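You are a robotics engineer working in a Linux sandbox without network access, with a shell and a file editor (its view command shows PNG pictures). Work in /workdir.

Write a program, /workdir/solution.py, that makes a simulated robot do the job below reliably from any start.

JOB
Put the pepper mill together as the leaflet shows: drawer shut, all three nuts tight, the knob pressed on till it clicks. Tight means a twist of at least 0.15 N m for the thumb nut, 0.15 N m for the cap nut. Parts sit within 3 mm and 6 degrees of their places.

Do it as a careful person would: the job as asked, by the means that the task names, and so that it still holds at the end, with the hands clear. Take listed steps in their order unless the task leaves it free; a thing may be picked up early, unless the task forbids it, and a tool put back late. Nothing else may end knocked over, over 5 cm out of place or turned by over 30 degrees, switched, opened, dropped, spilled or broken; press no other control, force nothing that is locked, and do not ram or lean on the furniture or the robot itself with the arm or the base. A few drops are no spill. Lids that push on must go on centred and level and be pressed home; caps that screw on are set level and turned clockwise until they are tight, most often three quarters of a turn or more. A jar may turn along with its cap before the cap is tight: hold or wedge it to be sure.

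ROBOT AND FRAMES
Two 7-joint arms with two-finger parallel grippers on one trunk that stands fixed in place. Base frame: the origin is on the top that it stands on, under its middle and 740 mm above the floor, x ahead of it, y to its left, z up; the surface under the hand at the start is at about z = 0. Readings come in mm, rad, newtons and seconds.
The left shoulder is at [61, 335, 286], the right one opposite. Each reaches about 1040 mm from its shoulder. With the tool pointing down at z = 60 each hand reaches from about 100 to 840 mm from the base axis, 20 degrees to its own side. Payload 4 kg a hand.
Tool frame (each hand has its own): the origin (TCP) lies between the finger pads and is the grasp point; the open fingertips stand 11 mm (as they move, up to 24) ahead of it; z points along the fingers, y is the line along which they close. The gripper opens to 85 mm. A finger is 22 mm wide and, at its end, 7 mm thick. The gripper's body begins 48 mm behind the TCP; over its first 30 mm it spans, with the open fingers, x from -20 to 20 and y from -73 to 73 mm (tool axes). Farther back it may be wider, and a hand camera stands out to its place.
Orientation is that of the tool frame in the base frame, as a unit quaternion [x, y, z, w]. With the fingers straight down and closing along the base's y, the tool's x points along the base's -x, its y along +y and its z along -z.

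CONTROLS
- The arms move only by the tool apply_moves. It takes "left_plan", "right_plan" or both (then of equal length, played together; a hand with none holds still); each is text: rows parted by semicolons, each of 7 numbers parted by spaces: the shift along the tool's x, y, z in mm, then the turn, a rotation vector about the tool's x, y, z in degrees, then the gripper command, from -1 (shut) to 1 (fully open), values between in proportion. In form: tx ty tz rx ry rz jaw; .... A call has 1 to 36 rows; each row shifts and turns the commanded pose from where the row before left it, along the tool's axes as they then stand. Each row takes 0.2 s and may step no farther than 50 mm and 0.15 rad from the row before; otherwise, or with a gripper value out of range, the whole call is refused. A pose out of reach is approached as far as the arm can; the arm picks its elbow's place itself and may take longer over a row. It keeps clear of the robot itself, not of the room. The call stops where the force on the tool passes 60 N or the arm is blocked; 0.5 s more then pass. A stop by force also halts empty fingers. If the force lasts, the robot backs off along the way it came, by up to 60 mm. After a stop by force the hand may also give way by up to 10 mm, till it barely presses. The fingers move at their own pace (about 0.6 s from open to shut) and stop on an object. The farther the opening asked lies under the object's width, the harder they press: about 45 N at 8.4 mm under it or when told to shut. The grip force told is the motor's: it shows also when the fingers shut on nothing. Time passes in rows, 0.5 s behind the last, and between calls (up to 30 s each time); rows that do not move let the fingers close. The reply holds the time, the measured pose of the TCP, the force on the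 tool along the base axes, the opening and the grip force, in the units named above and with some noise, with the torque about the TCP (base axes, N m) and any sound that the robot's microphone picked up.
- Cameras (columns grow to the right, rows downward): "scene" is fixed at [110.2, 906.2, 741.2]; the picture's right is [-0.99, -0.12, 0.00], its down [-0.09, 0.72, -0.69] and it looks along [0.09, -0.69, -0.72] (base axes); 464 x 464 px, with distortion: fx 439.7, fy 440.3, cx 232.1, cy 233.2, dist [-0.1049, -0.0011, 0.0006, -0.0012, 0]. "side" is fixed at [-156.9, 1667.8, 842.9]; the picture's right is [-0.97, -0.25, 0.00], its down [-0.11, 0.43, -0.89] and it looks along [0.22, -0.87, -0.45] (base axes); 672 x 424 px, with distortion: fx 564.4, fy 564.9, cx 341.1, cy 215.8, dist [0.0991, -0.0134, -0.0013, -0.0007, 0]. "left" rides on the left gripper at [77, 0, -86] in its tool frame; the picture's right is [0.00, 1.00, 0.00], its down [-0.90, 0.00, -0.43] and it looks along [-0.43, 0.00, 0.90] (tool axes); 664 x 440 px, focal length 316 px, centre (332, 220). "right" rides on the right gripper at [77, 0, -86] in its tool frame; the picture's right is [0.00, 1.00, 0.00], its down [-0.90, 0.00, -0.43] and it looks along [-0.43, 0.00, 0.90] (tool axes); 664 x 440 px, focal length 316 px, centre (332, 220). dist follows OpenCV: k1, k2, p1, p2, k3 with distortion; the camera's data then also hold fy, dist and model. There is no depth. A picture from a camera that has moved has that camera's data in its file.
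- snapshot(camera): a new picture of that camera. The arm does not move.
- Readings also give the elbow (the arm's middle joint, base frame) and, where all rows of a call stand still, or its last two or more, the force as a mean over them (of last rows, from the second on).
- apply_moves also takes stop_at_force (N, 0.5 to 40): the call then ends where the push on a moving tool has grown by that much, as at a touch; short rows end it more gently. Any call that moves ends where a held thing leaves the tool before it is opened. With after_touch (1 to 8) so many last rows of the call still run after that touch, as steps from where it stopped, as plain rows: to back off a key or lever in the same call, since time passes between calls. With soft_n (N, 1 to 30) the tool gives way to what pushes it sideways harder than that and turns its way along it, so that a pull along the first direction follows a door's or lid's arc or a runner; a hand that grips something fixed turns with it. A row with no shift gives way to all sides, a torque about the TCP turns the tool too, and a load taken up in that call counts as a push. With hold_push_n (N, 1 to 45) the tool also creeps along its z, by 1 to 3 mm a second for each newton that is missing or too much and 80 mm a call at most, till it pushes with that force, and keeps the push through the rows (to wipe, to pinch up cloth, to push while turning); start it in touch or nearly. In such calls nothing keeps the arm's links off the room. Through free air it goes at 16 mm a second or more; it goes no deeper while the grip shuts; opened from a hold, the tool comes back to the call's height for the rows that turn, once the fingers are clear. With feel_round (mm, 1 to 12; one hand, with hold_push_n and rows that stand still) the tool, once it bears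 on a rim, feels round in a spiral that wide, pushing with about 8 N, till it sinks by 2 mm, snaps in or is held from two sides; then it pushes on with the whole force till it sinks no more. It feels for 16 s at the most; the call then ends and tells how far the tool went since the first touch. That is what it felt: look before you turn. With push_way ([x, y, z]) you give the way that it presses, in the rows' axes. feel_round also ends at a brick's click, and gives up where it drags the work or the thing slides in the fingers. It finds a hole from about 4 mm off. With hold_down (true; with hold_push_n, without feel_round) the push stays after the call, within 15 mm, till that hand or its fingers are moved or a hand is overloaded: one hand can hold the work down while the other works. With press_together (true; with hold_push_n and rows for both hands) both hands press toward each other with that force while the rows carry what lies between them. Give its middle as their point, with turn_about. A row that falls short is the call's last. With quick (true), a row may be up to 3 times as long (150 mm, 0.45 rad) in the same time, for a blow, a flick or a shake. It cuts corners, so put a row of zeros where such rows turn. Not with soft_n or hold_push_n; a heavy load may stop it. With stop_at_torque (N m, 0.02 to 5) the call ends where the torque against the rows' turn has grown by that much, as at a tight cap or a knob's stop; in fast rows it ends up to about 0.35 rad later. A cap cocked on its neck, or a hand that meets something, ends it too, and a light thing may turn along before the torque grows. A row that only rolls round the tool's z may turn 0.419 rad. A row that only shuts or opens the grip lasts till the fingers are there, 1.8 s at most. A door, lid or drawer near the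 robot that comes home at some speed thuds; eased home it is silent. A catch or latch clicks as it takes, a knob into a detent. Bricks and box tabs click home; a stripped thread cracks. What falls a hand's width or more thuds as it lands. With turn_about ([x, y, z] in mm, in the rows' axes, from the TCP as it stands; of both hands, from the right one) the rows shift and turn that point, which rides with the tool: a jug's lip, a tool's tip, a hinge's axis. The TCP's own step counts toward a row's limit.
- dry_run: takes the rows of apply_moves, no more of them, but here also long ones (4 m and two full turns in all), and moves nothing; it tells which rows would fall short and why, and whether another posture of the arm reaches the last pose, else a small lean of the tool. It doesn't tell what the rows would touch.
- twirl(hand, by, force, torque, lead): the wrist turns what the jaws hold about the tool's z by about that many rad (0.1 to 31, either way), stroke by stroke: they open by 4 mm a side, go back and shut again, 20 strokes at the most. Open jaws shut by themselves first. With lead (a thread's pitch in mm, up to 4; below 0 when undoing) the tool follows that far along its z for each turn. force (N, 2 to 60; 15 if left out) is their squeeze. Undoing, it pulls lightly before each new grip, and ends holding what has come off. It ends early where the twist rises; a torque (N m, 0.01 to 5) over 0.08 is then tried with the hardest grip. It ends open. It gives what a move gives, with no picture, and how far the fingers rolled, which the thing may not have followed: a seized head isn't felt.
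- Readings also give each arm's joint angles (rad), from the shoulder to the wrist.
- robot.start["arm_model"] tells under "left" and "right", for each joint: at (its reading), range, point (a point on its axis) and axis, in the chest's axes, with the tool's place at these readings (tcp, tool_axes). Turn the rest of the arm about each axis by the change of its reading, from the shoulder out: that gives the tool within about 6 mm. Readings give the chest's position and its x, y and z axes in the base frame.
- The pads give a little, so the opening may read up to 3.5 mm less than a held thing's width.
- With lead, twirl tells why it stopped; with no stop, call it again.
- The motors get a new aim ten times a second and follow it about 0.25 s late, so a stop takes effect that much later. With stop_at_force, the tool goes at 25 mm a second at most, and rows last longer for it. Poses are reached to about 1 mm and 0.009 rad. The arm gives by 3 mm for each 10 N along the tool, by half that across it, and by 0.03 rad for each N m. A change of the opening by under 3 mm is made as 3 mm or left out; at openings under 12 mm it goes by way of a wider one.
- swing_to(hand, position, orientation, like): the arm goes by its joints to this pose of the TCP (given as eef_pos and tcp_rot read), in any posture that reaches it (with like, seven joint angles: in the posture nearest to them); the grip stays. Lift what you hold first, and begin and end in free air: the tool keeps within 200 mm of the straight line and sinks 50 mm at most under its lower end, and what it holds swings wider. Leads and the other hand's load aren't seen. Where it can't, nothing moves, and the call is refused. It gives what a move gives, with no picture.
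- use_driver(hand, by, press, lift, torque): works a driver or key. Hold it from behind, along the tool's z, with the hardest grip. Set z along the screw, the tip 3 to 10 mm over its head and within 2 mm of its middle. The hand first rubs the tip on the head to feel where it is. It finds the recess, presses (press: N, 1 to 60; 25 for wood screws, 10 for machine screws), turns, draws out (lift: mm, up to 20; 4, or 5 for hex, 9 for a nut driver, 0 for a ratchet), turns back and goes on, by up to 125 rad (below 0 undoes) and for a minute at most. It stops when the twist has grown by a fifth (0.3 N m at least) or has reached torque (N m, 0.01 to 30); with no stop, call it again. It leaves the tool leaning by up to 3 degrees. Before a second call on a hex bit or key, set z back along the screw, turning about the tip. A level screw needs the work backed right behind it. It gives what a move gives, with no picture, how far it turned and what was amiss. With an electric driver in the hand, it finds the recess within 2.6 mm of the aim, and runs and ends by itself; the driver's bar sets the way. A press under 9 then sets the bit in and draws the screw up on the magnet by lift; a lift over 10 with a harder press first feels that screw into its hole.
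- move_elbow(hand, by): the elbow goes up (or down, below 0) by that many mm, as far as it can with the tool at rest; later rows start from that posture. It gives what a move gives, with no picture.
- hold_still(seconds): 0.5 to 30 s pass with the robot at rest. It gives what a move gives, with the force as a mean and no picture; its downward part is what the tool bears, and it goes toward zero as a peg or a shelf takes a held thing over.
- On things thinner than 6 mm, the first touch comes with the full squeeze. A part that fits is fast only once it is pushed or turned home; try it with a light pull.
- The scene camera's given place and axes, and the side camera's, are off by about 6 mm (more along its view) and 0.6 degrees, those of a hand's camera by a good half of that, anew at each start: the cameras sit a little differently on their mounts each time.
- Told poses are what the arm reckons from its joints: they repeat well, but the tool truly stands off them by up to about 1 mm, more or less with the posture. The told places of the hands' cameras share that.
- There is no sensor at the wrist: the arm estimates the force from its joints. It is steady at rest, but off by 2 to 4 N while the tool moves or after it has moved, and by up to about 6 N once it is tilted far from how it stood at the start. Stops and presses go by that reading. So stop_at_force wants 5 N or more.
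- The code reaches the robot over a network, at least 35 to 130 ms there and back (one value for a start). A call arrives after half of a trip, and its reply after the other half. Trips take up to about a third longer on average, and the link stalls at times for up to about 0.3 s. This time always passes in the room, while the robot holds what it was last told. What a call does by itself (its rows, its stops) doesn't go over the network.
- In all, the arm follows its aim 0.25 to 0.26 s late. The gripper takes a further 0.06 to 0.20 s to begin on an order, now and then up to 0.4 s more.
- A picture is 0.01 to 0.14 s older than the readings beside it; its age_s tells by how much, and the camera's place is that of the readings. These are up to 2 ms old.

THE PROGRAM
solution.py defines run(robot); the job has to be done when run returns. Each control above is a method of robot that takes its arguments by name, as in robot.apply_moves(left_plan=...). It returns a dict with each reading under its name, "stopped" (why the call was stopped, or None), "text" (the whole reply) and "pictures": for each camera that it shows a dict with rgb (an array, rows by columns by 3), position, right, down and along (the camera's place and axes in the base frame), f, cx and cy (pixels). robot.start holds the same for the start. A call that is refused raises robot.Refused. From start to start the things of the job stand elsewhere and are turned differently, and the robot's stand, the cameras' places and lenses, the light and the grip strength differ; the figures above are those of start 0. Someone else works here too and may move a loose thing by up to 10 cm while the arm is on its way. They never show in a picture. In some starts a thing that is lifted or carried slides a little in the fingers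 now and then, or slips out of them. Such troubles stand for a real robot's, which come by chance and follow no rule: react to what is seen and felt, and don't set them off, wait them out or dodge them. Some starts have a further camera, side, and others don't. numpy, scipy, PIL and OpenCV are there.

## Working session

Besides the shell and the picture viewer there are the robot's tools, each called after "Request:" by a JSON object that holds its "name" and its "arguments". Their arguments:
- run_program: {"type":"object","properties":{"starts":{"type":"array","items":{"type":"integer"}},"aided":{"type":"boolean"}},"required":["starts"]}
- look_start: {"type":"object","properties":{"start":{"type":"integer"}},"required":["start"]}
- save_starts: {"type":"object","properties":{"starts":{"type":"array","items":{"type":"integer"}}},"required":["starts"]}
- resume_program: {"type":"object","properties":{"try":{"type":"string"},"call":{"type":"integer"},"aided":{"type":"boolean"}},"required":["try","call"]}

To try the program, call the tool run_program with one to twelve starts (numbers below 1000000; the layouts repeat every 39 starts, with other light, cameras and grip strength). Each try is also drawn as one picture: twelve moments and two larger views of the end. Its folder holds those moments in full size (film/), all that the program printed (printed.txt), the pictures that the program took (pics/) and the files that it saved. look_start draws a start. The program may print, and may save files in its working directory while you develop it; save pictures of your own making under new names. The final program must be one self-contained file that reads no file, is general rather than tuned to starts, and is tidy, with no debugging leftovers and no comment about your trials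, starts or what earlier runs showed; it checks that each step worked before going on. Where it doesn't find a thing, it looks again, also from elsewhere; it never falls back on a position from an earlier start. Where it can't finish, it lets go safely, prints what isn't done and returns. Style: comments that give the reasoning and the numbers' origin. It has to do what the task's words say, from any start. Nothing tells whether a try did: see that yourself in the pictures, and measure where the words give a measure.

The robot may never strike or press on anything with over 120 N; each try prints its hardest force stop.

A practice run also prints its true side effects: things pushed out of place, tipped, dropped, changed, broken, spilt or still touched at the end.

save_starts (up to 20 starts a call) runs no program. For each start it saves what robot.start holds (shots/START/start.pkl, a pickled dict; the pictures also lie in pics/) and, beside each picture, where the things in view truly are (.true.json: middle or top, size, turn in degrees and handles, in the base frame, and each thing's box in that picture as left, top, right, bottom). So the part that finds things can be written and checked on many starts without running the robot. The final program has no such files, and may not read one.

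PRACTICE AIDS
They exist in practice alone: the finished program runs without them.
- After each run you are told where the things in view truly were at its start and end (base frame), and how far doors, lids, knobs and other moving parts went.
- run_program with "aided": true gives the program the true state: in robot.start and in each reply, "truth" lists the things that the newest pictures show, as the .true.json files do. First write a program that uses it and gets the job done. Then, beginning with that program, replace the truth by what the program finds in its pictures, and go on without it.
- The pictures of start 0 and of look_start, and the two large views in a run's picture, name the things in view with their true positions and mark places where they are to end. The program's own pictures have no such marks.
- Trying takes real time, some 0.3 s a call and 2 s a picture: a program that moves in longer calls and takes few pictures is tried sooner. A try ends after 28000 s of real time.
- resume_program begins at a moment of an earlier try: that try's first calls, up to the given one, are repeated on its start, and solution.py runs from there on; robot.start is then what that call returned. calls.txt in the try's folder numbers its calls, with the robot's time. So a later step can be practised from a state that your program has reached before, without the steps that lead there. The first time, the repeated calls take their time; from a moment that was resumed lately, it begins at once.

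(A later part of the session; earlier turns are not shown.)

```bash
cd /workdir; cat src/20_view.py src/30_arm.py
```

```text
# ----------------------------------------------------------------------------
# Pictures of the hands' cameras, and fitting shapes to their edges
# ----------------------------------------------------------------------------

# The camera in the tool frame as the robot tells it: right, down, along.
MOUNT = pose((76.9, 0.0, -85.9), np.array([Y, unit((-0.903, 0, -0.43)), unit((-0.43, 0, 0.903))]).T)
FOCAL, CENTRE, FRAME = 316.4, np.array([332.0, 220.0]), np.array([664, 440])


def tip_ahead(opening):
    """How far the fingertips stand ahead of the TCP: 11 mm open, 24 mm shut, on a 57 mm link."""
    return 24.3 - 57.15 + np.sqrt(57.15 ** 2 - (opening / 2 - 5.3) ** 2)


def project(points):
    """Pixels of points that are given in the camera's frame."""
    return CENTRE - 0.5 + FOCAL * points[..., :2] / np.maximum(points[..., 2:], 1.0)


def paint(mask, points, value=1):
    """Fills the outline of a convex body that is given in the camera's frame."""
    points = points[points[:, 2] > 5]
    if len(points) > 2:
        pixels = np.clip(project(points), -3000, 3000) * 8
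        cv2.fillConvexPoly(mask, cv2.convexHull(pixels.astype(np.int32)), value, shift=3)


def sample(image, pixels):
    return cv2.remap(image, pixels.astype(np.float32), None, cv2.INTER_LINEAR, borderMode=cv2.BORDER_REPLICATE)


def block(xs, ys, zs):
    return np.array(list(itertools.product(xs, ys, zs)), float)


def gripper_mask(mount, opening):
    """Where a hand's own fingers, links and body lie in its picture, with about a mm to spare."""
    mask = np.zeros(FRAME[::-1], np.uint8)
    tip, half = tip_ahead(opening), opening / 2
    pad = np.r_[block((-12, 12), (half - 1, half + 9), (tip - 39, tip + 1)),
                block((-9, 9), (half + 17,), (tip - 39, tip - 16))]
    links = np.r_[block((-15, 15), (half + 3, half + 24), (tip - 37,)),
                  block((-21, 21), (half + 1, half + 36), (tip - 48,)),
                  block((-21, 21), (half / 2, 75), (-62,))]
    for body in (pad, links, block((-38, 32), (0, 38), (-62, -66))):
        for side in (1, -1):
            paint(mask, carry(inv(mount), body * (1, side, 1)))
    return mask


class View:
    """One picture with the pose of the tool that took it."""

    def __init__(self, rgb, hand, tool, opening, mounts):
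        # The tool's pose is that of the readings, which the moves go by; the picture's own is a mm off it.
        self.rgb, self.hand, self.tool, self.opening, self.mounts = rgb, hand, tool, opening, mounts
        self.smooth = cv2.GaussianBlur(rgb.astype(np.float32), (0, 0), 0.6)
        # Edges count against the light around them, to be as strong in shade; 20 keeps the grain of black down.
        self.light = np.exp(cv2.GaussianBlur(np.log(self.smooth + 20), (0, 0), 6))
        self.blind = gripper_mask(mounts[hand], opening)

    @property
    def camera(self):
        return self.tool @ self.mounts[self.hand]

    def pixels(self, points):
        return project(carry(inv(self.camera), points))

    def rays(self, pixels):
        flat = (np.asarray(pixels, float) - CENTRE + 0.5) / FOCAL
        return np.concatenate([flat, np.ones_like(flat[..., :1])], -1) @ self.camera[:3, :3].T

    def on_level(self, pixels, z):
        """Where the pixels' rays meet the level z; rays that rise end far away."""
        eye, rays = self.camera[:3, 3], self.rays(pixels)
        return eye + rays * ((z - eye[2]) / np.minimum(rays[..., 2:], -1e-3))

    def shows(self, pixels):
        col, row = np.clip(np.round(pixels), 0, FRAME - 1).astype(int).T
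        return ((pixels > 3) & (pixels < FRAME - 4)).all(-1) & (self.blind[row, col] == 0).T

    def steps(self, pixels, normals, reach):
        """Colour change per pixel along each normal, at half pixels out to the reach."""
        offsets = np.arange(-reach - 1, reach + 1.1, 0.5)
        line = pixels[:, None] + offsets[:, None] * normals[:, None]
        sideways = normals[:, None, ::-1] * (1, -1)
        values = sum(sample(self.smooth, line + k * sideways) for k in (-1, 0, 1)) / 3
        return offsets[1:-1], norm((values[:, 2:] - values[:, :-2]) / sample(self.light, line[:, 1:-1]))


class Outline:
    """A shape's edges as one view should show them, given the shape's pose and what may hide it."""

    def __init__(self, shape, T, view, others=(), only=None):
        self.view = view
        eye = view.camera[:3, 3]
        points, along = shape.seen_edges(carry(inv(T), eye))
        keep = view.shows(view.pixels(carry(T, points)))
        if only:
            keep &= only(points)
        for other, place in others:
            keep &= ~other.hides(carry(inv(place) @ T, points), carry(inv(place), eye))
        self.points, self.along = points[keep], along[keep]

    def match(self, T, reach):
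        """Pixels from each sample to the picture's edge, their weights, and how a step changes them."""
        M = inv(self.view.camera) @ T
        p = carry(M, self.points)
        pixels = project(p)
        normals = unit(project(p + 0.1 * self.along @ M[:3, :3].T) - pixels)[:, ::-1] * (1, -1)
        offsets, step = self.view.steps(pixels, normals, reach)
        mid, rows = step[:, 1:-1], np.arange(len(p))
        peaks = (mid >= step[:, :-2]) & (mid > step[:, 2:])
        k = (peaks * mid / (mid + 0.15) * np.exp(-(offsets[1:-1] / reach) ** 2)).argmax(1)
        a, b, c = step[rows, k], step[rows, k + 1], step[rows, k + 2]
        miss = offsets[k + 1] + np.clip(0.25 * (a - c) / np.minimum(a - 2 * b + c, -1e-6), -0.25, 0.25)
        # The table's grain makes steps of about 0.025; real edges are over 0.08.
        weight = peaks[rows, k] * np.clip((b - 0.025) / 0.06, 0, 1)
        pull = np.c_[normals, -(normals * p[:, :2]).sum(1) / p[:, 2]] * FOCAL / p[:, 2:]
        own = pull @ M[:3, :3]
        return miss, weight, np.c_[own, np.cross(self.points, own)], -np.c_[pull, np.cross(p, pull)]


def robust_step(miss, weight, slope, stiff, gone, reach):
    """Least squares that heeds far edges less and less, held by springs to where the fit began."""
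    step = np.zeros(len(stiff))
    for scale in (reach, reach / 2, reach / 4):
        w = weight / (1 + ((miss - slope @ step) / scale) ** 2)
        step = np.linalg.solve(slope.T * w @ slope + np.diag(stiff), slope.T @ (w * miss) - stiff * gone)
    return step


def fit(shape, T, views, freedom, reaches=(8, 5, 3, 2), others=(), only=None, axes=np.eye(3)):
    """Moves a shape till its edges lie on the pictures'.

    freedom: how far it is expected to be off along and about the axes (mm, degrees).
    Returns the pose and the share of its edges that were found within a pixel.
    """
    stiff = 1 / np.square(np.r_[freedom[:3], np.radians(freedom[3:])] + 1e-5)
    gone, share = np.zeros(6), 0.0
    for reach in reaches:
        outlines = [o for o in (Outline(shape, T, v, others, only) for v in views) if len(o.points) > 5]
        if not outlines:
            return T, 0.0
        for _ in range(2):
            miss, weight, slope, _ = (np.concatenate(c) for c in zip(*(o.match(T, reach) for o in outlines)))
            share = float(np.mean(weight * (np.abs(miss) < 1.0)))
            to_own = np.kron(np.eye(2), T[:3, :3].T @ axes)
            step = robust_step(miss, weight, slope @ to_own, stiff, gone, reach)
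            T, gone = T @ nudge(to_own @ step), gone + step
    return T, share


def fit_mount(shape, T, views, reaches=(10, 6, 4, 3, 2, 2)):
    """Fits a shape's pose and the camera's seat on the hand together, from views all round it."""
    hand, mounts = views[0].hand, views[0].mounts
    # The shape stands flat on the table; the camera is off by some 4 mm and 0.4 degrees.
    stiff = 1 / np.square([50, 50, 0.05, 0.001, 0.001, 1, 4, 4, 4, 0.007, 0.007, 0.007])
    first = T
    for reach in reaches:
        outlines = [o for o in (Outline(shape, T, v) for v in views) if len(o.points) > 5]
        for _ in range(2):
            found = [o.match(T, reach) for o in outlines]
            miss, weight, by_pose, by_mount = (np.concatenate(c) for c in zip(*found))
            gone = np.r_[step_of(inv(first) @ T), step_of(inv(MOUNT) @ mounts[hand])]
            step = robust_step(miss, weight, np.c_[by_pose, by_mount], stiff, gone, reach)
            T, mounts[hand] = T @ nudge(step[:6]), mounts[hand] @ nudge(step[6:])
    return T, [float(np.mean(w * (np.abs(m) < 1.0))) for m, w, _, _ in found]


# ----------------------------------------------------------------------------
# The arms' kinematics, and the room that they must keep clear of
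# ----------------------------------------------------------------------------

def gripper_balls(opening):
    """Rows of x, y, z, radius in the tool frame that cover fingers, links, body and camera."""
    tip, half = tip_ahead(opening), opening / 2
    finger = np.array([(x, half + y, tip, 0) for x in (-11, 0, 11) for y in (0, 7.5)]
                      + [(x, half + 6, tip - z, 6.5) for x in (-5, 5) for z in (12, 24)]
                      + [(0, half + 9, tip - 38, 15), (0, half + 12, tip - 56, 21), (0, 42 + 0.27 * half, -64, 22)])
    body = [(0, 0, -88, 39), (0, 0, -125, 42), (0, 0, -165, 47), (45, 20, -160, 32), (45, -20, -160, 32),
            (83, 0, -97, 28)]
    return np.r_[finger, finger * (1, -1, 1, 1), body]


class Arm:
    """Forward and inverse kinematics, for many poses at once."""

    def __init__(self, model, chest):
        self.axes, self.points = unit(model["axis"]), np.array(model["point"]) + chest
        self.tool = pose(np.array(model["tcp"]) + chest,
                         Rotation.from_matrix(np.transpose(model["tool_axes"])).as_matrix())
        # From here on the model is that of all joints at zero, the arm pointing straight up.
        self.points, self.axes, self.tool = (c[0] for c in self.chain(-np.array([model["at"]])))
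        self.signs = np.sign(self.axes.sum(1))
        self.shoulder = np.r_[self.points[0, :2], self.points[1, 2]]
        self.upper, self.fore = self.points[3, 2] - self.points[1, 2], self.points[5, 2] - self.points[3, 2]
        self.hand = self.tool[2, 3] - self.points[5, 2]
        # Room to spare at each joint's ends, for the small corrections that follow a planned pose.
        self.limits = np.array(model["range"]) + np.outer([0.2, 0.2, 0.2, 0.03, 0.2, 0.04, 0.1], [1, -1])
        self.limits[3, 0] = 0.3

    def chain(self, Q):
        """Each joint's point and axis, and the tool's pose, for rows of joint angles."""
        R, t = np.tile(np.eye(3), (len(Q), 1, 1)), np.zeros((len(Q), 3))
        points, axes = [], []
        for axis, point, q in zip(self.axes, self.points, Q.T[..., None, None]):
            points.append(R @ point + t)
            axes.append(R @ axis)
            K = np.cross(np.eye(3), axis)
            R = R @ (np.eye(3) + np.sin(q) * K + (1 - np.cos(q)) * (K @ K))
            t = points[-1] - R @ point
        moved = np.tile(np.eye(4), (len(Q), 1, 1))
        moved[:, :3, :3], moved[:, :3, 3] = R, t
        return np.stack(points, 1), np.stack(axes, 1), moved @ self.tool

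    def solve(self, tools, spare=0.0):
        """Joint angles with the elbow straight up (joint 3 at zero), and which of them are usable."""
        tools = np.reshape(tools, (-1, 4, 4))
        place, R = tools[:, :3, 3], tools[:, :3, :3]
        wrist = place - self.hand * R[:, :, 2] - self.shoulder
        a, b = self.upper, self.fore
        d = np.clip(norm(wrist), a - b + 10, a + b - 1)
        Q = np.zeros((len(tools), 7))
        Q[:, 0] = np.arctan2(wrist[:, 1], wrist[:, 0])
        Q[:, 1] = np.arctan2(norm(wrist[:, :2]), wrist[:, 2]) - np.arccos((a * a + d * d - b * b) / (2 * a * d))
        Q[:, 3] = np.arccos((d * d - a * a - b * b) / (2 * a * b))
        forearm = Rotation.from_euler("ZY", np.c_[Q[:, 0], Q[:, 1] + Q[:, 3]])
        rest = forearm.inv().as_matrix() @ R @ self.tool[:3, :3].T
        # The wrist bends forward, unless the forearm would have to roll more than 2.5 rad for that.
        Q[:, 4] = np.arctan2(rest[:, 1, 2], rest[:, 0, 2])
        Q[:, 4] -= np.pi * np.trunc(Q[:, 4] / 2.5)
        Q[:, 5] = np.arctan2(rest[:, 0, 2] * np.cos(Q[:, 4]) + rest[:, 1, 2] * np.sin(Q[:, 4]), rest[:, 2, 2])
        rest = Rotation.from_euler("ZY", Q[:, 4:6]).inv().as_matrix() @ rest
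        Q[:, 6] = np.arctan2(rest[:, 1, 0], rest[:, 0, 0])
        Q *= self.signs
        for _ in range(3):  # Newton steps take up the links' small sideways offsets
            points, axes, now = self.chain(Q)
            twist = Rotation.from_matrix(R @ now[:, :3, :3].transpose(0, 2, 1)).as_rotvec()
            error = np.c_[place - now[:, :3, 3], 300 * twist]
            J = np.concatenate([np.cross(axes, now[:, None, :3, 3] - points), 300 * axes], 2)
            J[:, 2] = 0
            step = J @ np.linalg.solve(J.transpose(0, 2, 1) @ J + 20 * np.eye(6), error[..., None])
            Q += np.clip(step[..., 0], -0.2, 0.2)
        return Q, (norm(error) < 2) & ((Q - spare > self.limits[:, 0]) & (Q + spare < self.limits[:, 1])).all(1)

    def balls(self, Q, carried):
        """Centres and radii of balls that cover the arm's links, then those that ride on its tool."""
        points, _, tools = self.chain(Q)
        links = [(1, 3, np.linspace(0.15, 1, 7), [50] * 6 + [62]), (3, 5, np.linspace(0.2, 1, 5), [45] * 4 + [55]),
                 (5, 6, np.array([0.35, 0.65]), [42] * 2)]
        centres = [points[:, None, i] + t[:, None] * (points[:, None, j] - points[:, None, i]) for i, j, t, _ in links]
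        centres.append(carried[:, :3] @ tools[:, :3, :3].transpose(0, 2, 1) + tools[:, None, :3, 3])
        return np.concatenate(centres, 1), np.concatenate([link[3] for link in links] + [carried[:, 3]])


LINK_BALLS, UPPER_BALLS = 14, 9  # how many of Arm.balls cover the links, and those next to its own column


def from_box(points, low, high):
    over = np.maximum(low - points, points - high)
    return norm(np.maximum(over, 0)) + np.minimum(over.max(-1), 0)


def from_rod(points, a, b, radius):
    a, run = np.array(a, float), np.subtract(b, a)
    return norm(points - a - np.clip((points - a) @ run / (run @ run), 0, 1)[..., None] * run) - radius


def from_balls(points, centres, radii):
    """Distance from an arm's balls, in one posture or in several."""
    apart = cdist(points.reshape(-1, 3), centres.reshape(-1, 3)) - np.tile(radii, len(centres))
    return apart.min(1).reshape(points.shape[:-1])


def from_mast(points):
    """Distance from the robot's mast: its foot, the plate on that, the leaning pole and the head."""
    return np.min([np.maximum(norm(points[..., :2]) - 53, points[..., 2] - 85),
                   from_box(points, np.array([-120, -38, 70]), np.array([82, 38, 116])),
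                   from_rod(points, (-3, 0, 110), (-175, 0, 680), 28),
                   from_rod(points, (-175, 0, 700), (-150, 0, 860), 85)], 0)


# The leaflet leans on a stand. Its frame: the middle of its lower edge, x toward the wall behind it.
LEAFLET_HALF, LEAFLET_TOP, LEAFLET_DEEP = 210.0, np.array([152.0, 264.0]), 193.0


def from_leaflet(points, leaflet):
    """Distance from the leaflet with its stand, and from the wall that it stands before."""
    x, y, z = np.moveaxis(carry(inv(leaflet), points), -1, 0)
    run = unit(LEAFLET_TOP)
    wedge = np.max([run[0] * z - run[1] * x, np.abs(y) - LEAFLET_HALF, z - LEAFLET_TOP[1], -x], 0)
    return np.minimum(wedge, LEAFLET_DEEP + 25 - x)


def from_part(points, part):
    p = carry(inv(part.pose), points)
    shape = part.shape
    if part.name == "case":
        p[..., 0] = np.abs(p[..., 0])
        return np.min([from_box(p, shape.low, np.array([62, 62, 8])),
                       from_box(p, np.array([-59, -59, 0]), np.array([59, 59, 68])),
                       from_rod(p, (POST_X, 0, 68), (POST_X, 0, POST_TOP - 3), 3)], 0)
    if part.name == "shaft":
        return np.minimum(from_rod(p, (0, 0, 10), (0, 0, 86), 5), norm(p - (0, 0, 8)) - 15)
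    if part.symmetry == 0:
        return from_box(np.stack([norm(p[..., :2]), p[..., 2]], -1), shape.low[1:], shape.high[1:])
    return from_box(p, shape.low, shape.high)
```

```bash
cd /workdir; cat src/40_hand.py src/50_spot.py src/60_find.py
```

```text
# ----------------------------------------------------------------------------
# Moving the hands
# ----------------------------------------------------------------------------

class Trouble(Exception):
    """A step did not work as planned; it may be tried again."""


class Room:
    """What is known of the table: the parts, the leaflet and both hands."""

    def __init__(self, robot):
        self.robot, self.readings = robot, robot.start
        self.parts, self.leaflet, self.berth = mill_parts(), None, None
        self.proven = np.zeros((0, 2))  # points where something has stood, so that there is table
        self.chance, self.misses = np.random.default_rng(0), 0
        self.case = self.parts["case"]
        self.mounts = {name: MOUNT.copy() for name in HANDS}
        self.hands = [Hand(self, name) for name in HANDS]

    def other(self, hand):
        return self.hands[hand is self.hands[0]]

    def resting(self, but=()):
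        """The parts whose places are known and that are in no hand."""
        held = [hand.load for hand in self.hands]
        return [p for p in self.parts.values() if p.found and p not in held and p not in but]

    def fitted(self):
        return [p for p in self.parts.values() if p.seat is not None]

    def set_case(self, T):
        """The case's pose is new; what is fitted has moved with it."""
        self.case.pose = T
        for part in self.fitted():
            part.pose = T @ part.seat

    def set_seat(self, part, seat):
        part.seat, part.pose = seat, self.case.pose @ seat

    @contextmanager
    def supposing(self, poses):
        """For planning: the parts stand at these poses for a while (None: they are gone)."""
        real = {part: (part.pose, part.found) for part in poses}
        try:
            for part, T in poses.items():
                part.pose, part.found = T, T is not None
            yield
        finally:
            for part in poses:
                part.pose, part.found = real[part]

    def whim(self, count):
        """Chance costs that grow with each miss, so that a step isn't tried the same way again."""
        return 2.0 * self.misses * self.chance.random(count)

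    def from_fixed(self, points):
        gap = from_mast(points)
        return gap if self.leaflet is None else np.minimum(gap, from_leaflet(points, self.leaflet))

    def from_furniture(self, points):
        return np.min([self.from_fixed(points)] + [hand.from_column(points) for hand in self.hands], 0)

    def clearance(self, hand, Q, carried, but=(), under_way=False):
        """Least free mm round an arm and what rides on its tool, for each row of joint angles.

        Parts are known to a mm or two, the room and the robot's own shape only to about 10. At work the
        fingers may come close to the table, and the other arm is sent away; under way both count in full.
        """
        centres, radii = hand.arm.balls(Q, carried)
        other, heights = self.other(hand), centres[..., 2]
        gap = np.minimum(self.from_fixed(centres), other.from_column(centres)) - 10
        gap[:, UPPER_BALLS:] = np.minimum(gap[:, UPPER_BALLS:], hand.from_column(centres[:, UPPER_BALLS:]) - 10)
        gap[:, :LINK_BALLS] -= 10  # the elbow strays a little from the planned posture
        if under_way:
            gap = np.min([gap, heights, from_balls(centres, *other.arm.balls(other.joints[None], other.carried()))], 0)
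        gap[heights - radii < 0.5] = -99
        low = heights - radii < 200
        for part in self.resting(but):
            gap[low] = np.minimum(gap[low], from_part(centres[low], part) - 1)
        return (gap - radii).min(1)


def load_balls(part, held):
    """Points all over a part's outside, in the frame of the tool that holds it."""
    return np.c_[carry(held, part.shape.sparse), np.zeros(len(part.shape.sparse))]


class Hand:
    """One arm with its gripper and camera."""

    def __init__(self, room, name):
        self.room, self.name, start = room, name, room.robot.start
        self.arm = Arm(start["arm_model"][name], np.array(start["chest position"]))
        # Rows go on from the commanded pose. The joints stick within 0.7 mm of it, so
        # correcting from the measured pose would only add that error a second time.
        self.aim = self.tool
        self.asked = 85.0      # the opening that the fingers are told
        self.load = None       # the part in the fingers
        self.held = None       # its pose in the tool frame
        self.gripped = 0.0     # the opening with which it was taken
        self.way_out = None    # the place in free air from which it went in among things
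        self.stays = False     # parked, or holding the work: the other hand needn't send it away

    def reading(self, what):
        return np.array(self.room.readings[f"{self.name}_{what}"], float)

    @property
    def tool(self):
        return pose(self.reading("eef_pos"), Rotation.from_quat(self.reading("tcp_rot")).as_matrix())

    @property
    def joints(self):
        return self.reading("joint angles")

    @property
    def opening(self):
        return float(self.reading("width"))

    def from_column(self, points):
        return from_rod(points, self.arm.shoulder * (1, 1, 0), self.arm.shoulder, 50)

    def carried(self):
        balls = gripper_balls(max(self.opening, self.asked))
        return balls if self.load is None else np.r_[balls, load_balls(self.load, self.held)]

    def call(self, control, **arguments):
        try:
            self.room.readings = getattr(self.room.robot, control)(**arguments)
        except self.room.robot.Refused as refusal:
            raise Trouble(f"{control} was refused: {refusal}") from None
        return self.room.readings

    def check_load(self):
        if self.load is not None and self.opening < 0.6 * self.gripped:
            part, self.load = self.load, None
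            part.pose, part.found = self.tool @ self.held, False
            raise Trouble(f"the {part.name} has slipped out of the {self.name} hand")

    def rows(self, steps, **options):
        """Plays steps (mm and rad in the tool's axes); the reply of the last call made."""
        jaw = np.clip(self.asked / 42.5 - 1, -1, 1)
        text = [" ".join(f"{v:.4f}" for v in (*s[:3], *np.degrees(s[3:]), jaw)) for s in steps]
        for first in range(0, len(text), 36):
            reply = self.call("apply_moves", **{f"{self.name}_plan": "; ".join(text[first:first + 36])}, **options)
            if reply["stopped"]:
                break
        return reply

    def line(self, goal, pace=25.0, **options):
        """Straight to a pose at pace mm a row; whether it got there without a stop."""
        start, whole = self.aim, step_of(inv(self.aim) @ goal)
        count = int(max(norm(whole[:3]) / pace, norm(whole[3:]) / 0.1)) + 1
        steps = [np.r_[Rotation.from_rotvec(-whole[3:] * i / count).apply(whole[:3]), whole[3:]] / count
                 for i in range(count)]
        stopped = self.rows(steps, **options)["stopped"]
        self.aim = goal
        if stopped:  # the commanded pose stays on the line, as far along as the tool got
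            way = whole * (1, 1, 1, 1e4, 1e4, 1e4)
            self.aim = start @ nudge(whole * (step_of(inv(start) @ self.tool) @ way) / (whole @ way + 1e-9))
        self.check_load()
        return not stopped

    def press(self, force, rows):
        """Pushes along the fingers with that force, for so many rows."""
        reply = self.rows([np.zeros(6)] * rows, hold_push_n=force)
        self.aim = self.aim @ shift(z=(inv(self.aim) @ self.tool)[2, 3])
        return reply

    def fingers(self, opening):
        opening = min(opening, 85.0)
        if opening != self.asked:
            self.asked = opening
            self.rows([np.zeros(6)])

    def look(self, place=None):
        if place is not None and not np.allclose(place, self.aim, atol=0.01):
            self.line(place, 15)
        self.line(self.aim)  # a row at rest, as the picture is up to 0.14 s older than the readings
        picture = self.room.robot.snapshot(camera=self.name)["pictures"][self.name]
        return View(picture["rgb"], self.name, self.tool, self.opening, self.room.mounts)

    def effort(self, Q, start=None):
        """Seconds to get to each posture: a swing takes 2.9 s for each rad of the joint that goes farthest."""
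        return 2.9 * np.abs(Q - (self.joints if start is None else start)).max(-1)

    def stations(self, start, goal, more):
        """Postures to go by: over both ends, drawn in toward the shoulder, and so many more at random."""
        ends = self.arm.chain(np.array([start, goal]))[2]
        above = [shift(z=z - T[2, 3]) @ T for T in ends for z in (160, 220, 300, 400) if z > T[2, 3] + 5]
        outs = [heading(T[:3, 3] - self.arm.hand * T[:3, 2] - self.arm.shoulder) for T in ends]
        drawn_in = [self.outward(out, radius, z) for out in outs for radius, z in ((270, 240), (250, 420), (420, 400))]
        Q, usable = self.arm.solve(above + drawn_in)
        Q[len(above):, 6] = np.repeat(np.linspace(start[6], goal[6], 4)[1:3], 3)
        Q = np.r_[[start, goal], Q[usable]]
        chance = self.room.chance
        spread = chance.random((more, 1)) * (0.6, 0.5, 0, 0.5, 0.4, 0.4, 1.0)
        others = Q[chance.integers(np.resize([2, len(Q)], more))] + chance.normal(size=(more, 7)) * spread
        return np.r_[Q, np.clip(others, *self.arm.limits.T)]

    def route(self, goal, more=0):
        """Postures that lead to the goal's, the joints moving evenly between them, clear of everything."""
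        nodes, carried = self.stations(self.joints, goal, more), self.carried()
        gaps = self.room.clearance(self, nodes, carried, under_way=True)
        spare = min(15.0, *(gaps[:2] - 1))  # 15 mm, or nearly as much as the ends themselves have
        queue, done = [(0.0, 0.0, [0])], set()
        while queue:
            _, spent, path = heapq.heappop(queue)
            here = path[-1]
            if here in done:
                continue
            if len(path) > 1:
                a, b = nodes[path[-2]], nodes[here]
                count = int(max(np.abs(b - a)[:6].max() / 0.025, abs(b[6] - a[6]) / 0.12)) + 2
                wanted = min([max(spare, 5) if more else 15] + [gaps[k] - 1 for k in (0, 1) if k in path[-2:]])
                if self.room.clearance(self, np.linspace(a, b, count), carried, under_way=True).min() < wanted:
                    continue
            if here == 1:
                return nodes[path]
            done.add(here)
            for k, node in enumerate(nodes):
                if k not in done and gaps[k] > spare:
                    cost = spent + 0.8 + self.effort(node, nodes[here])
                    heapq.heappush(queue, (cost + self.effort(goal, node), cost, path + [k]))
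        if more:
            raise Trouble(f"no clear way for the {self.name} hand")
        return self.route(goal, 120)

    def back_out(self):
        if self.way_out is not None and norm(self.way_out - self.aim[:3, 3]) > 4:
            self.line(pose(self.way_out, self.aim[:3, :3]))
        self.way_out = None

    def travel(self, goal):
        """Through free air to a pose of the tool. Swings keep the planned posture; rows would not."""
        self.back_out()
        Q, usable = self.arm.solve(goal)
        if not usable[0]:
            raise Trouble(f"a pose is out of the {self.name} hand's reach")
        path, self.stays = self.route(Q[0]), False
        for a, b in zip(path, path[1:]):
            # Over 1.3 rad an arc would leave the 200 mm within which swing_to keeps to even joint moves.
            for q in np.linspace(a, b, int(max(np.abs(b - a)[:6].max() / 1.3, abs(b[6] - a[6]) / 2.8)) + 2)[1:]:
                T = self.arm.chain(q[None])[2][0]
                stopped = self.call("swing_to", hand=self.name, position=T[:3, 3].tolist(), like=q.tolist(),
                                    orientation=Rotation.from_matrix(T[:3, :3]).as_quat().tolist())["stopped"]
                self.aim = self.tool if stopped else T
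                self.check_load()
                if stopped:
                    raise Trouble(f"the {self.name} hand was stopped on its way: {stopped}")

    def rate(self, tools, carried, but=()):
        """Postures for poses of the tool, and their clearance: far below zero where out of reach."""
        Q, usable = self.arm.solve(tools, spare=0.04)
        gaps = np.full(len(Q), -999.0)
        if usable.any():
            gaps[usable] = self.room.clearance(self, Q[usable], carried, but)
        return Q, gaps

    def outward(self, bearing, radius, z, tilt=0.0):
        """A pose of the tool on a bearing from its shoulder, with the camera outermost."""
        return tool_down(carry(standing(*self.arm.shoulder[:2], bearing), (radius, 0, z)), bearing, tilt)

    def park(self):
        """High up and as far round to its own side as the wall allows, out of the other hand's way."""
        if self.stays:
            return
        bearings = np.sign(self.arm.shoulder[1]) * np.arange(-45, 46, 15)
        Q, _ = self.arm.solve([self.outward(bearing, 240, 420) for bearing in bearings])
        Q[:, 6] = np.clip(0, self.joints[6] - 1, self.joints[6] + 1)
        clear = self.room.clearance(self, Q, self.carried()) > 20
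        self.travel(self.arm.chain(Q[np.flatnonzero(clear)[-1:] if clear.any() else [0]])[2][0])
        self.stays = True

    def go(self, goal):
        """Travels, with the other hand out of the way; what follows is undone by going back to the goal."""
        self.room.other(self).park()
        self.travel(goal)
        self.way_out = goal[:3, 3]


# ----------------------------------------------------------------------------
# Telling the things in a picture
# ----------------------------------------------------------------------------

def find_leaflet(room, views):
    raise NotImplementedError


def spot(room, view, parts):
    raise NotImplementedError


# ----------------------------------------------------------------------------
# Looking for things, and keeping track of them
# ----------------------------------------------------------------------------

# Places to look from: mm from the shoulder, height, and tilt of the tool.
LOOKOUTS = [(330, 420, 25), (480, 330, 15), (330, 300, 0), (600, 260, 15)]


def first_look(room):
    """Finds the leaflet, and with it the wall. Till then each arm keeps to the bearing on which it already lies."""
    bearings, views = [], []
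    for hand in room.hands:
        out = (hand.tool[:3, 3] - hand.arm.shoulder)[:2]
        bearings.append(heading(out))
        hand.line(pose(hand.outward(heading(out), min(norm(out), 330), 440)[:3, 3], hand.aim[:3, :3]))
    for inward in (0, 25):
        for hand, bearing in zip(room.hands, bearings):
            hand.travel(hand.outward(bearing - inward * np.sign(hand.arm.shoulder[1]), 330, 450, 40))
            views.append(hand.look())
        room.leaflet = find_leaflet(room, views)
        if room.leaflet is not None:
            for view in views:
                spot(room, view, [p for p in room.parts.values() if not p.found])
            return
    raise Trouble("the leaflet is not to be seen")


def sightlines(room, camera, points):
    """How well a camera sees each point of the table, from 0 to 1."""
    eye, local = camera[:3, 3], carry(inv(camera), points)
    pixels, far = project(local), norm(local)
    # Rows from 270 on hold the fingers. At 700 mm a nut is down to 10 pixels.
    seen = (local[:, 2] > 50) & ((pixels > 25) & (pixels < (FRAME[0] - 25, 270))).all(1) & (eye[2] > 0.55 * far)
    way = points[seen, None] + (eye - points[seen])[:, None] * np.linspace(0.03, 0.7, 10)[:, None]
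    gaps = [room.from_furniture(way)] + [from_part(way, p) for p in room.resting() if p.shape.high[0] > 30]
    seen[seen] = np.min(gaps, 0).min(1) > 8
    return seen * np.clip((700 - far) / 300, 0, 1)


def search(room):
    """Looks from one place after another, always where most is still unseen, till every part is found."""
    missing = [p for p in room.parts.values() if not p.found]
    if not missing:
        return
    # The work is laid out before the leaflet; what was moved or dropped lies near where it was.
    layout = block(np.arange(-640, 180, 30), np.arange(-690, 691, 30), [12])
    grid = carry(room.leaflet, layout)
    anywhere = 1 / (1 + norm((layout[:, :2] + (200, 0)) / (330, 560)) ** 8)
    likely = {p: anywhere if p.pose is None else 1 / (1 + (norm(grid[:, :2] - p.pose[:2, 3]) / 120) ** 4)
              for p in missing}
    lookouts = []
    for hand in room.hands:
        tools = [hand.outward(bearing, *place) for bearing in range(-140, 141, 20) for place in LOOKOUTS]
        lookouts += [(hand, T, q) for T, q, gap in zip(tools, *hand.rate(tools, gripper_balls(85))) if gap > 15]
    unseen = np.ones(len(grid))
    for _ in range(24):
        wanted = unseen * sum(likely[p] / likely[p].sum() for p in missing)
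        sights = [sightlines(room, T @ MOUNT, grid) for _, T, _ in lookouts]
        best = np.argmax([s @ wanted / (5 + hand.effort(q)) for s, (hand, _, q) in zip(sights, lookouts)])
        hand, T, _ = lookouts.pop(best)
        hand.go(T)
        hand.fingers(85)
        spot(room, hand.look(), missing)
        unseen *= 1 - 0.85 * sights[best]
        missing = [p for p in missing if not p.found]
        if not missing:
            return
    raise Trouble("not found: " + ", ".join(p.name for p in missing))


def screens(room, view, part):
    """The shapes that may stand between a camera and a part."""
    near = [(p.shape, p.pose) for p in room.resting([part]) if norm(p.pose[:2, 3] - part.pose[:2, 3]) < 170]
    return near + [(h.load.shape, view.tool @ h.held) for h in room.hands if h.name == view.hand and h.load]


def sight_loose(room, view, part):
    """Takes a part's place on the table anew from a close picture, and that of any neighbour that was moved."""
    turns = part.symmetry or 20 < lean(part.pose) < 175
    T, share = fit(part.shape, part.pose, [view], (6, 6, 0, 0, 0, 6 * bool(turns)), (12, 8, 5, 3, 2),
                   screens(room, view, part))
    part.found = share > 0.4
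    if part.found:
        part.pose = T
    spot(room, view, [p for p in room.parts.values() if p.seat is None and not (p is part and p.found)])
    if not part.found:
        raise Trouble(f"the {part.name} is not where it was")


def sight_case(room, view):
    """Takes the case's place anew, as it slides at a light push, and that of the shaft's top, which has play."""
    case, shaft = room.case, room.parts["shaft"]
    T, share = fit(case.shape, case.pose, [view], (5, 5, 0, 0, 0, 3), (14, 8, 5, 3, 2), screens(room, view, case))
    if share < 0.45:
        case.found = False
        spot(room, view, [case])
        raise Trouble("the case is not where it was")
    room.set_case(T)
    if shaft.seat is not None and room.parts["cap nut"].seat is None:
        T, share = fit(shaft.shape, shaft.pose, [view], (0.3, 0.3, 0, 0, 0, 0), (3, 2), screens(room, view, shaft),
                       only=lambda points: points[:, 2] > SQUARE_TOP - SHAFT_FOOT + 2)
        if share > 0.6:
            room.set_seat(shaft, inv(case.pose) @ T)


def sight_load(hand, view):
    """Measures how a part sits in the fingers; whether that is as it was taken, within a little."""
    part, tool = hand.load, view.tool
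    # The pads centre it and keep it square to them: it can only slide and turn in their plane.
    T, share = fit(part.shape, tool @ hand.held, [view], (2, 0.5, 0.2, 0.3, 0.3, 0.5), (5, 3, 2), axes=tool[:3, :3])
    pivot = shift(z=tip_ahead(hand.opening) - 6)
    starts = [tool @ shift(x, 0, z) @ pivot @ turn(Y, angle) @ inv(pivot) @ hand.held
              for x, z in ((0, 0), (0, 4), (-4, 2), (4, 2)) for angle in (0, -12, 12)]
    loose, best = max((fit(part.shape, start, [view], (4, 0.5, 4, 0.3, 10, 0.5), (6, 3, 2), axes=tool[:3, :3])
                       for start in starts[:1 if share > 0.75 else None]), key=lambda found: found[1])
    moved = step_of(inv(T) @ loose)
    slid = best > share + 0.12 and (norm(moved[:3]) > 1.5 or norm(moved[3:]) > 0.05)
    hand.held = inv(tool) @ (loose if slid else T)
    return not slid


def sight_fitted(room, view, part, freedom=(1, 1, 4, 3, 3, 0)):
    """A fitted part's pose in the case's frame, as the picture shows it."""
    T, share = fit(part.shape, part.pose, [view], freedom, others=screens(room, view, part),
                   axes=room.case.pose[:3, :3])
    return inv(room.case.pose) @ T if share > 0.3 else None


def sight_crank(room, view):
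    """The crank's heading on the case. Till the cap nut is tight its end hangs by up to 5 degrees."""
    crank = room.parts["crank"]
    for turns in ([0], range(10, 360, 10)):
        T, share = max((fit(crank.shape, crank.pose @ turn(Z, angle), [view], (0.3, 0.3, 0.3, 0, 3, 6),
                            others=screens(room, view, crank), axes=(crank.pose @ turn(Z, angle))[:3, :3])
                        for angle in turns), key=lambda found: found[1])
        if share > 0.55:
            return yaw_of(inv(room.case.pose) @ T)
    raise Trouble("the crank does not show")


def calibrate(room, hand):
    """Finds how a hand's camera sits on it: seen from all sides, the case must stay in one place."""
    case, views = room.case, []
    x, y = case.pose[:2, 3]
    bearing = heading((x, y) - hand.arm.shoulder[:2])
    tools = [tool_down((x, y, z), bearing + roll) for roll, z in ((-135, 170), (-45, 220), (45, 170), (135, 220))]
    first, last = hand.effort(hand.arm.solve(tools[::3])[0])
    for tool in tools if first < last else tools[::-1]:
        hand.go(tool)
        hand.fingers(85)
        views.append(hand.look())
    T, shares = fit_mount(case.shape, case.pose, views, (16, 10, 6, 4, 3, 2, 2))
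    if len(shares) < 4 or min(shares) < 0.6:
        room.mounts[hand.name], case.found = MOUNT.copy(), False
        raise Trouble("the case did not show in one place from all sides")
    room.set_case(T)
```

```bash
cd /workdir; cat src/70_handle.py src/90_run.py
```

```text
# ----------------------------------------------------------------------------
# Taking parts up and putting them down
# ----------------------------------------------------------------------------

FAR, NEAR = 100.0, 40.0  # mm back along the fingers from which a part is looked at before it is gripped
SPARE = 16.0             # the fingers come down this much wider than the part

Grasp = namedtuple("Grasp", "tool width")  # the tool's pose in the part's frame


def fitting_grasps(part):
    """The grips from straight above with which a part can be put into the mill."""
    point, width, across = part.holds[0]
    yaws = np.arange(0, 360, 15) if across is None else heading(across) + np.array([-90, 90])
    if part.name == "drawer":  # with the camera over it, the drawer would hide the case
        yaws = yaws[:1]
    return [Grasp(tool_down((*point[:2], part.tips), yaw) @ shift(z=-tip_ahead(width)), width) for yaw in yaws]


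def any_grasps(part):
    """All grips with level pads on a part as it stands or lies, each with the tool's tilt."""
    for point, width, across in part.holds:
        line = np.cross(Z, part.pose[:3, 2]) if across is None else part.pose[:3, :3] @ across
        if abs(line[2]) > 0.3:
            continue
        yaws = np.arange(0, 360, 20) if norm(line) < 0.3 else heading(line) + np.array([-90, 90])
        for yaw, tilt in itertools.product(yaws, (0, 15, -15, 30, -30, -40, 45, 60, 70)):
            for aside, deep in ((0, 5), (0, 2.5), (7 * np.sign(tilt), 5), (7 * np.sign(tilt), 1.5)):
                tool = tool_down(carry(part.pose, point), yaw, tilt) @ shift(aside, 0, deep - tip_ahead(width))
                yield Grasp(inv(part.pose) @ tool, width), tilt


def reach_in(hand, part, tools, width, but=()):
    """What each pose of the fingers round a part costs, in seconds; endless where they can't get in."""
    balls = gripper_balls(min(width + SPARE, 85))
    rated = [hand.rate(np.array(tools) @ shift(z=-back), balls, [part, *but]) for back in (0, 20, NEAR)]
    Q, gaps = rated[-1][0], np.min([gaps for _, gaps in rated], 0)
    # A tight fit between neighbours, and a wrist wound far round, are worth some seconds to avoid.
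    return np.where(gaps > 0.5, hand.effort(Q) + np.abs(Q[:, 6]) + 0.5 * np.maximum(15 - gaps, 0), np.inf)


def rate_grasps(hand, part, grasps):
    tools, widths = (np.array(c) for c in zip(*grasps))
    costs = hand.room.whim(len(grasps))
    for width in set(widths):
        same = widths == width
        body = gripper_balls(width)
        body = body[body[:, 3] > 10]  # all but the fingers' ends must keep off the part itself, too
        gaps = [(from_part(carry(part.pose @ tool, body[:, :3]), part) - body[:, 3]).min() for tool in tools[same]]
        costs[same] += np.where(np.array(gaps) > -8, reach_in(hand, part, part.pose @ tools[same], width), np.inf)
    return costs


def take(room, hand, part, grasp):
    """Looks at a part twice on the way in, grips it and lifts it."""
    def at(back):
        return part.pose @ grasp.tool @ shift(z=-back)

    hand.back_out()
    hand.fingers(grasp.width + SPARE)
    backs = (FAR, NEAR) if hand.rate(at(FAR), hand.carried())[1][0] > 5 else (NEAR,)
    hand.go(at(backs[0]))
    for back in backs:
        planned = at(0)
        sight_loose(room, hand.look(at(back)), part)
        if norm((inv(planned) @ at(0))[:3, 3]) > 15 or lean(inv(planned) @ at(0)) > 10 \
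                or abs(yaw_of(inv(planned) @ at(0))) > 20 or np.isinf(rate_grasps(hand, part, [grasp])[0]):
            raise Trouble(f"the {part.name} or a neighbour of it has been moved")
    hand.line(at(NEAR - 5))
    hand.way_out = at(NEAR)[:3, 3]
    if not hand.line(at(0), 4, stop_at_force=10):
        raise Trouble(f"the fingers met something on their way to the {part.name}")
    hand.fingers(0)
    if not -4.5 < hand.opening - grasp.width < 2:
        hand.fingers(grasp.width + SPARE)
        part.found = False
        raise Trouble(f"the fingers did not close on the {part.name} as they should")
    hand.load, hand.gripped = part, hand.opening
    # The pads have centred the part between them; along the other two axes it is where it stood.
    off = (inv(hand.tool) @ at(0))[:3, 3]
    hand.held = shift(off[0], 0, off[2]) @ inv(grasp.tool)
    hand.back_out()


def let_go(hand, spare=SPARE):
    part, hand.load = hand.load, None
    part.pose = hand.tool @ hand.held
    hand.fingers(hand.gripped + spare)


def on_table(part, T):
    """The pose raised or lowered till the part's lowest point is on the table."""
    return shift(z=-carry(T, part.shape.hull)[:, 2].min()) @ T


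def put_down(room, hand, T):
    """Sets the load on the table in that pose, by touch."""
    part = hand.load
    hand.go(T @ inv(hand.held) @ shift(z=-NEAR))
    sight_load(hand, hand.look())
    hand.line(shift(z=10) @ T @ inv(hand.held), 10)
    hand.line(shift(z=-2) @ T @ inv(hand.held), 1.5, stop_at_force=6)
    let_go(hand)
    part.pose = T
    hand.back_out()
    sight_loose(room, hand.look(), part)


def from_table_edge(room, points):
    """How far within the stretch of table that is proven by what stands or stood on it."""
    room.proven = np.r_[room.proven, [p.pose[:2, 3] for p in room.resting()]]
    feet = [(0, 0)] + [hand.arm.shoulder[:2] for hand in room.hands]
    ends = carry(room.leaflet, [(0, LEAFLET_HALF, 0), (0, -LEAFLET_HALF, 0)])[:, :2]
    hull = cv2.convexHull(np.r_[room.proven, feet, ends].astype(np.float32))
    return np.array([cv2.pointPolygonTest(hull, (float(x), float(y)), True) for x, y, _ in points])


# In the case's frame: its foot, and the lane before it in which the drawer and the fingers on its knob come in.
FOOT = np.array([-62, -62, -99]), np.array([62, 62, 999])
LANE = np.array([-49, -196, -99]), np.array([49, -62, 999])


def elbow_room(room, part, points):
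    """Free mm round points where a part might be set down, the mill's own place kept free too."""
    gaps = [from_part(points, p) - 15 * (p is room.case) for p in room.resting([part])]
    if room.berth is not None:
        local = carry(inv(room.berth), points)
        gaps += [from_box(local, *FOOT) - 30] + [from_box(local, *LANE)] * (part.name != "drawer")
    return np.min(gaps + [room.from_furniture(points) - 10], 0)


def free_places(room, part, attitude, near, takers):
    """Poses on the table, leaning as the attitude does, from which the part can be taken again; and their costs.

    takers: the pairs of a hand and a grip that it is meant for; without a grip, easy reach is enough.
    """
    attitude = on_table(part, pose(axes=attitude[:3, :3]) @ pose(-part.shape.middle))
    grid = block(np.arange(50, 700, 25), np.arange(-600, 601, 25), [5])
    least = (part.shape.high - part.shape.middle)[:2].min()
    grid = grid[(elbow_room(room, part, grid) > least + 18) & (from_table_edge(room, grid) > least - 15)]
    poses = np.reshape([standing(x, y, yaw) @ attitude for x, y, _ in grid for yaw in range(0, 360, 30)], (-1, 4, 4))
    corners = block(*np.linspace(part.shape.low, part.shape.high, 3).T)
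    gaps = elbow_room(room, part, corners @ poses[:, :3, :3].transpose(0, 2, 1) + poses[:, None, :3, 3]).min(1)
    costs = norm(poses[:, :2, 3] - near[:2]) / 50 + 0.15 * np.maximum(50 - gaps, 0) + room.whim(len(poses))
    easy = {hand: np.abs(norm(poses[:, :2, 3] - hand.arm.shoulder[:2]) - 490) < 190 for hand, _ in takers}
    order = [k for k in np.argsort(costs) if gaps[k] > 18 and any(near_enough[k] for near_enough in easy.values())]
    poses, costs = poses[order[:1200]], costs[order[:1200]]
    if len(poses) and takers[0][1] is not None:
        costs += np.min([reach_in(hand, part, poses @ grasp.tool, grasp.width) for hand, grasp in takers], 0) / 2
    return poses[np.isfinite(costs)], costs[np.isfinite(costs)]


def place_for(hand, part, grasp, poses, costs):
    """The best of these poses to which the hand can bring the part in that grip, if any."""
    costs = costs + reach_in(hand, part, poses @ grasp.tool, grasp.width)
    return poses[costs.argmin()] if np.isfinite(costs).any() else None


def ranked_grasps(room, part):
    """Hand, grip and tilt for each way to take a part that is open, the best first."""
    grasps, tilts = zip(*any_grasps(part))
    costs = np.array([rate_grasps(hand, part, grasps) for hand in room.hands]) + np.abs(tilts) / 6
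    order = zip(*np.unravel_index(np.argsort(costs, None, kind="stable"), costs.shape))
    return [(room.hands[h], grasps[k], tilts[k]) for h, k in order if np.isfinite(costs[h, k])]


def restage(room, part, takers=(), neighbours=True):
    """Moves a part to a free place where the takers can get at it; one that lies is turned up on the way."""
    rest = min([UPRIGHT, *part.rests], key=lambda r: abs(r.tipped - lean(part.pose)))
    if rest is not UPRIGHT or not takers:
        takers = [(hand, None) for hand in dict(takers) or room.hands]
    for hand, grasp, tilt in ranked_grasps(room, part):
        for after in {tilt + rest.back, tilt - rest.back}:
            attitude = tool_down((0, 0, 0), 0, after) @ inv(grasp.tool)
            if -45 < after < 78 and abs(lean(attitude) - rest.tipped + rest.back) < 6:
                T = place_for(hand, part, grasp, *free_places(room, part, attitude, part.pose[:3, 3], takers))
                if T is not None:
                    take(room, hand, part, grasp)
                    return put_down(room, hand, T)
    loose = [p for p in room.resting([part, room.case, *room.fitted()]) if norm((p.pose - part.pose)[:3, 3]) < 180]
    if not (neighbours and loose):
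        raise Trouble(f"no way to move the {part.name}")
    restage(room, loose[np.argmin([norm((p.pose - part.pose)[:3, 3]) for p in loose] + 20 * room.whim(len(loose)))],
            neighbours=False)


def unload(room, hand):
    """Sets down what a hand still holds after a miss, to take it afresh."""
    part = hand.load
    hand.back_out()
    now = hand.aim @ hand.held
    rest = min([UPRIGHT, *part.rests], key=lambda r: lean(now @ turn(r.axis, -r.tipped)))
    places = free_places(room, part, turn(rest.axis, rest.tipped), now[:3, 3], [(hand, None)])
    T = place_for(hand, part, Grasp(inv(hand.held), hand.gripped), *places)
    put_down(room, hand, part.pose if T is None else T)


def fetch(room, part, goals):
    """Takes a part in a grip that can fit it. goals(held) gives the part's poses at the mill, one of which must do."""
    mill = [room.case, *room.fitted()]
    for _ in range(4):
        grasps = fitting_grasps(part)
        there = np.array([[reach_in(hand, part, [T @ g.tool for T in goals(inv(g.tool))], g.width, mill).min()
                           for g in grasps[:2]] * (len(grasps) // len(grasps[:2])) for hand in room.hands])
        if np.isinf(there).all():
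            raise Trouble(f"no hand reaches the place of the {part.name}")
        costs = there / 4 + [rate_grasps(hand, part, grasps) for hand in room.hands]
        if lean(part.pose) < 20 and np.isfinite(costs.min()):
            h, k = np.unravel_index(costs.argmin(), costs.shape)
            take(room, room.hands[h], part, grasps[k])
            return room.hands[h]
        restage(room, part, [(room.hands[h], grasps[k]) for h, k in np.argwhere(np.isfinite(there))
                             if part.symmetry or k % 6 == 0])
    raise Trouble(f"the {part.name} can't be got into a grip that fits it")


def attempt(room, step, *arguments, tries=8):
    """Runs a step. After a miss the hands set down what they hold, lost parts are sought, and it runs again."""
    for room.misses in range(tries):
        try:
            for hand in room.hands:
                if hand.load:
                    unload(room, hand)
            if room.leaflet is not None:
                search(room)
            return step(room, *arguments)
        except Trouble as trouble:
            print(f"{step.__name__}: {trouble}")
    raise Trouble("giving up")


def build(room):
    attempt(room, first_look, tries=2)
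    attempt(room, make_room)
    for hand in room.hands:
        attempt(room, calibrate, hand)
    attempt(room, slide_drawer)
    for name in ("ring burr", "shaft", "hopper", "bridge"):
        attempt(room, stack, name)
    attempt(room, thumb_nuts)
    attempt(room, stack, "spacer")
    for step in (fit_crank, fit_cap, fit_knob, shut_drawer):
        attempt(room, step)


def run(robot):
    room = Room(robot)
    try:
        build(room)
    except Trouble:
        print("Not done:", ", ".join(p.name for p in room.parts.values() if not p.done and p is not room.case))
    for hand in room.hands:
        try:
            hand.park()
        except Trouble as trouble:
            print(trouble)
```

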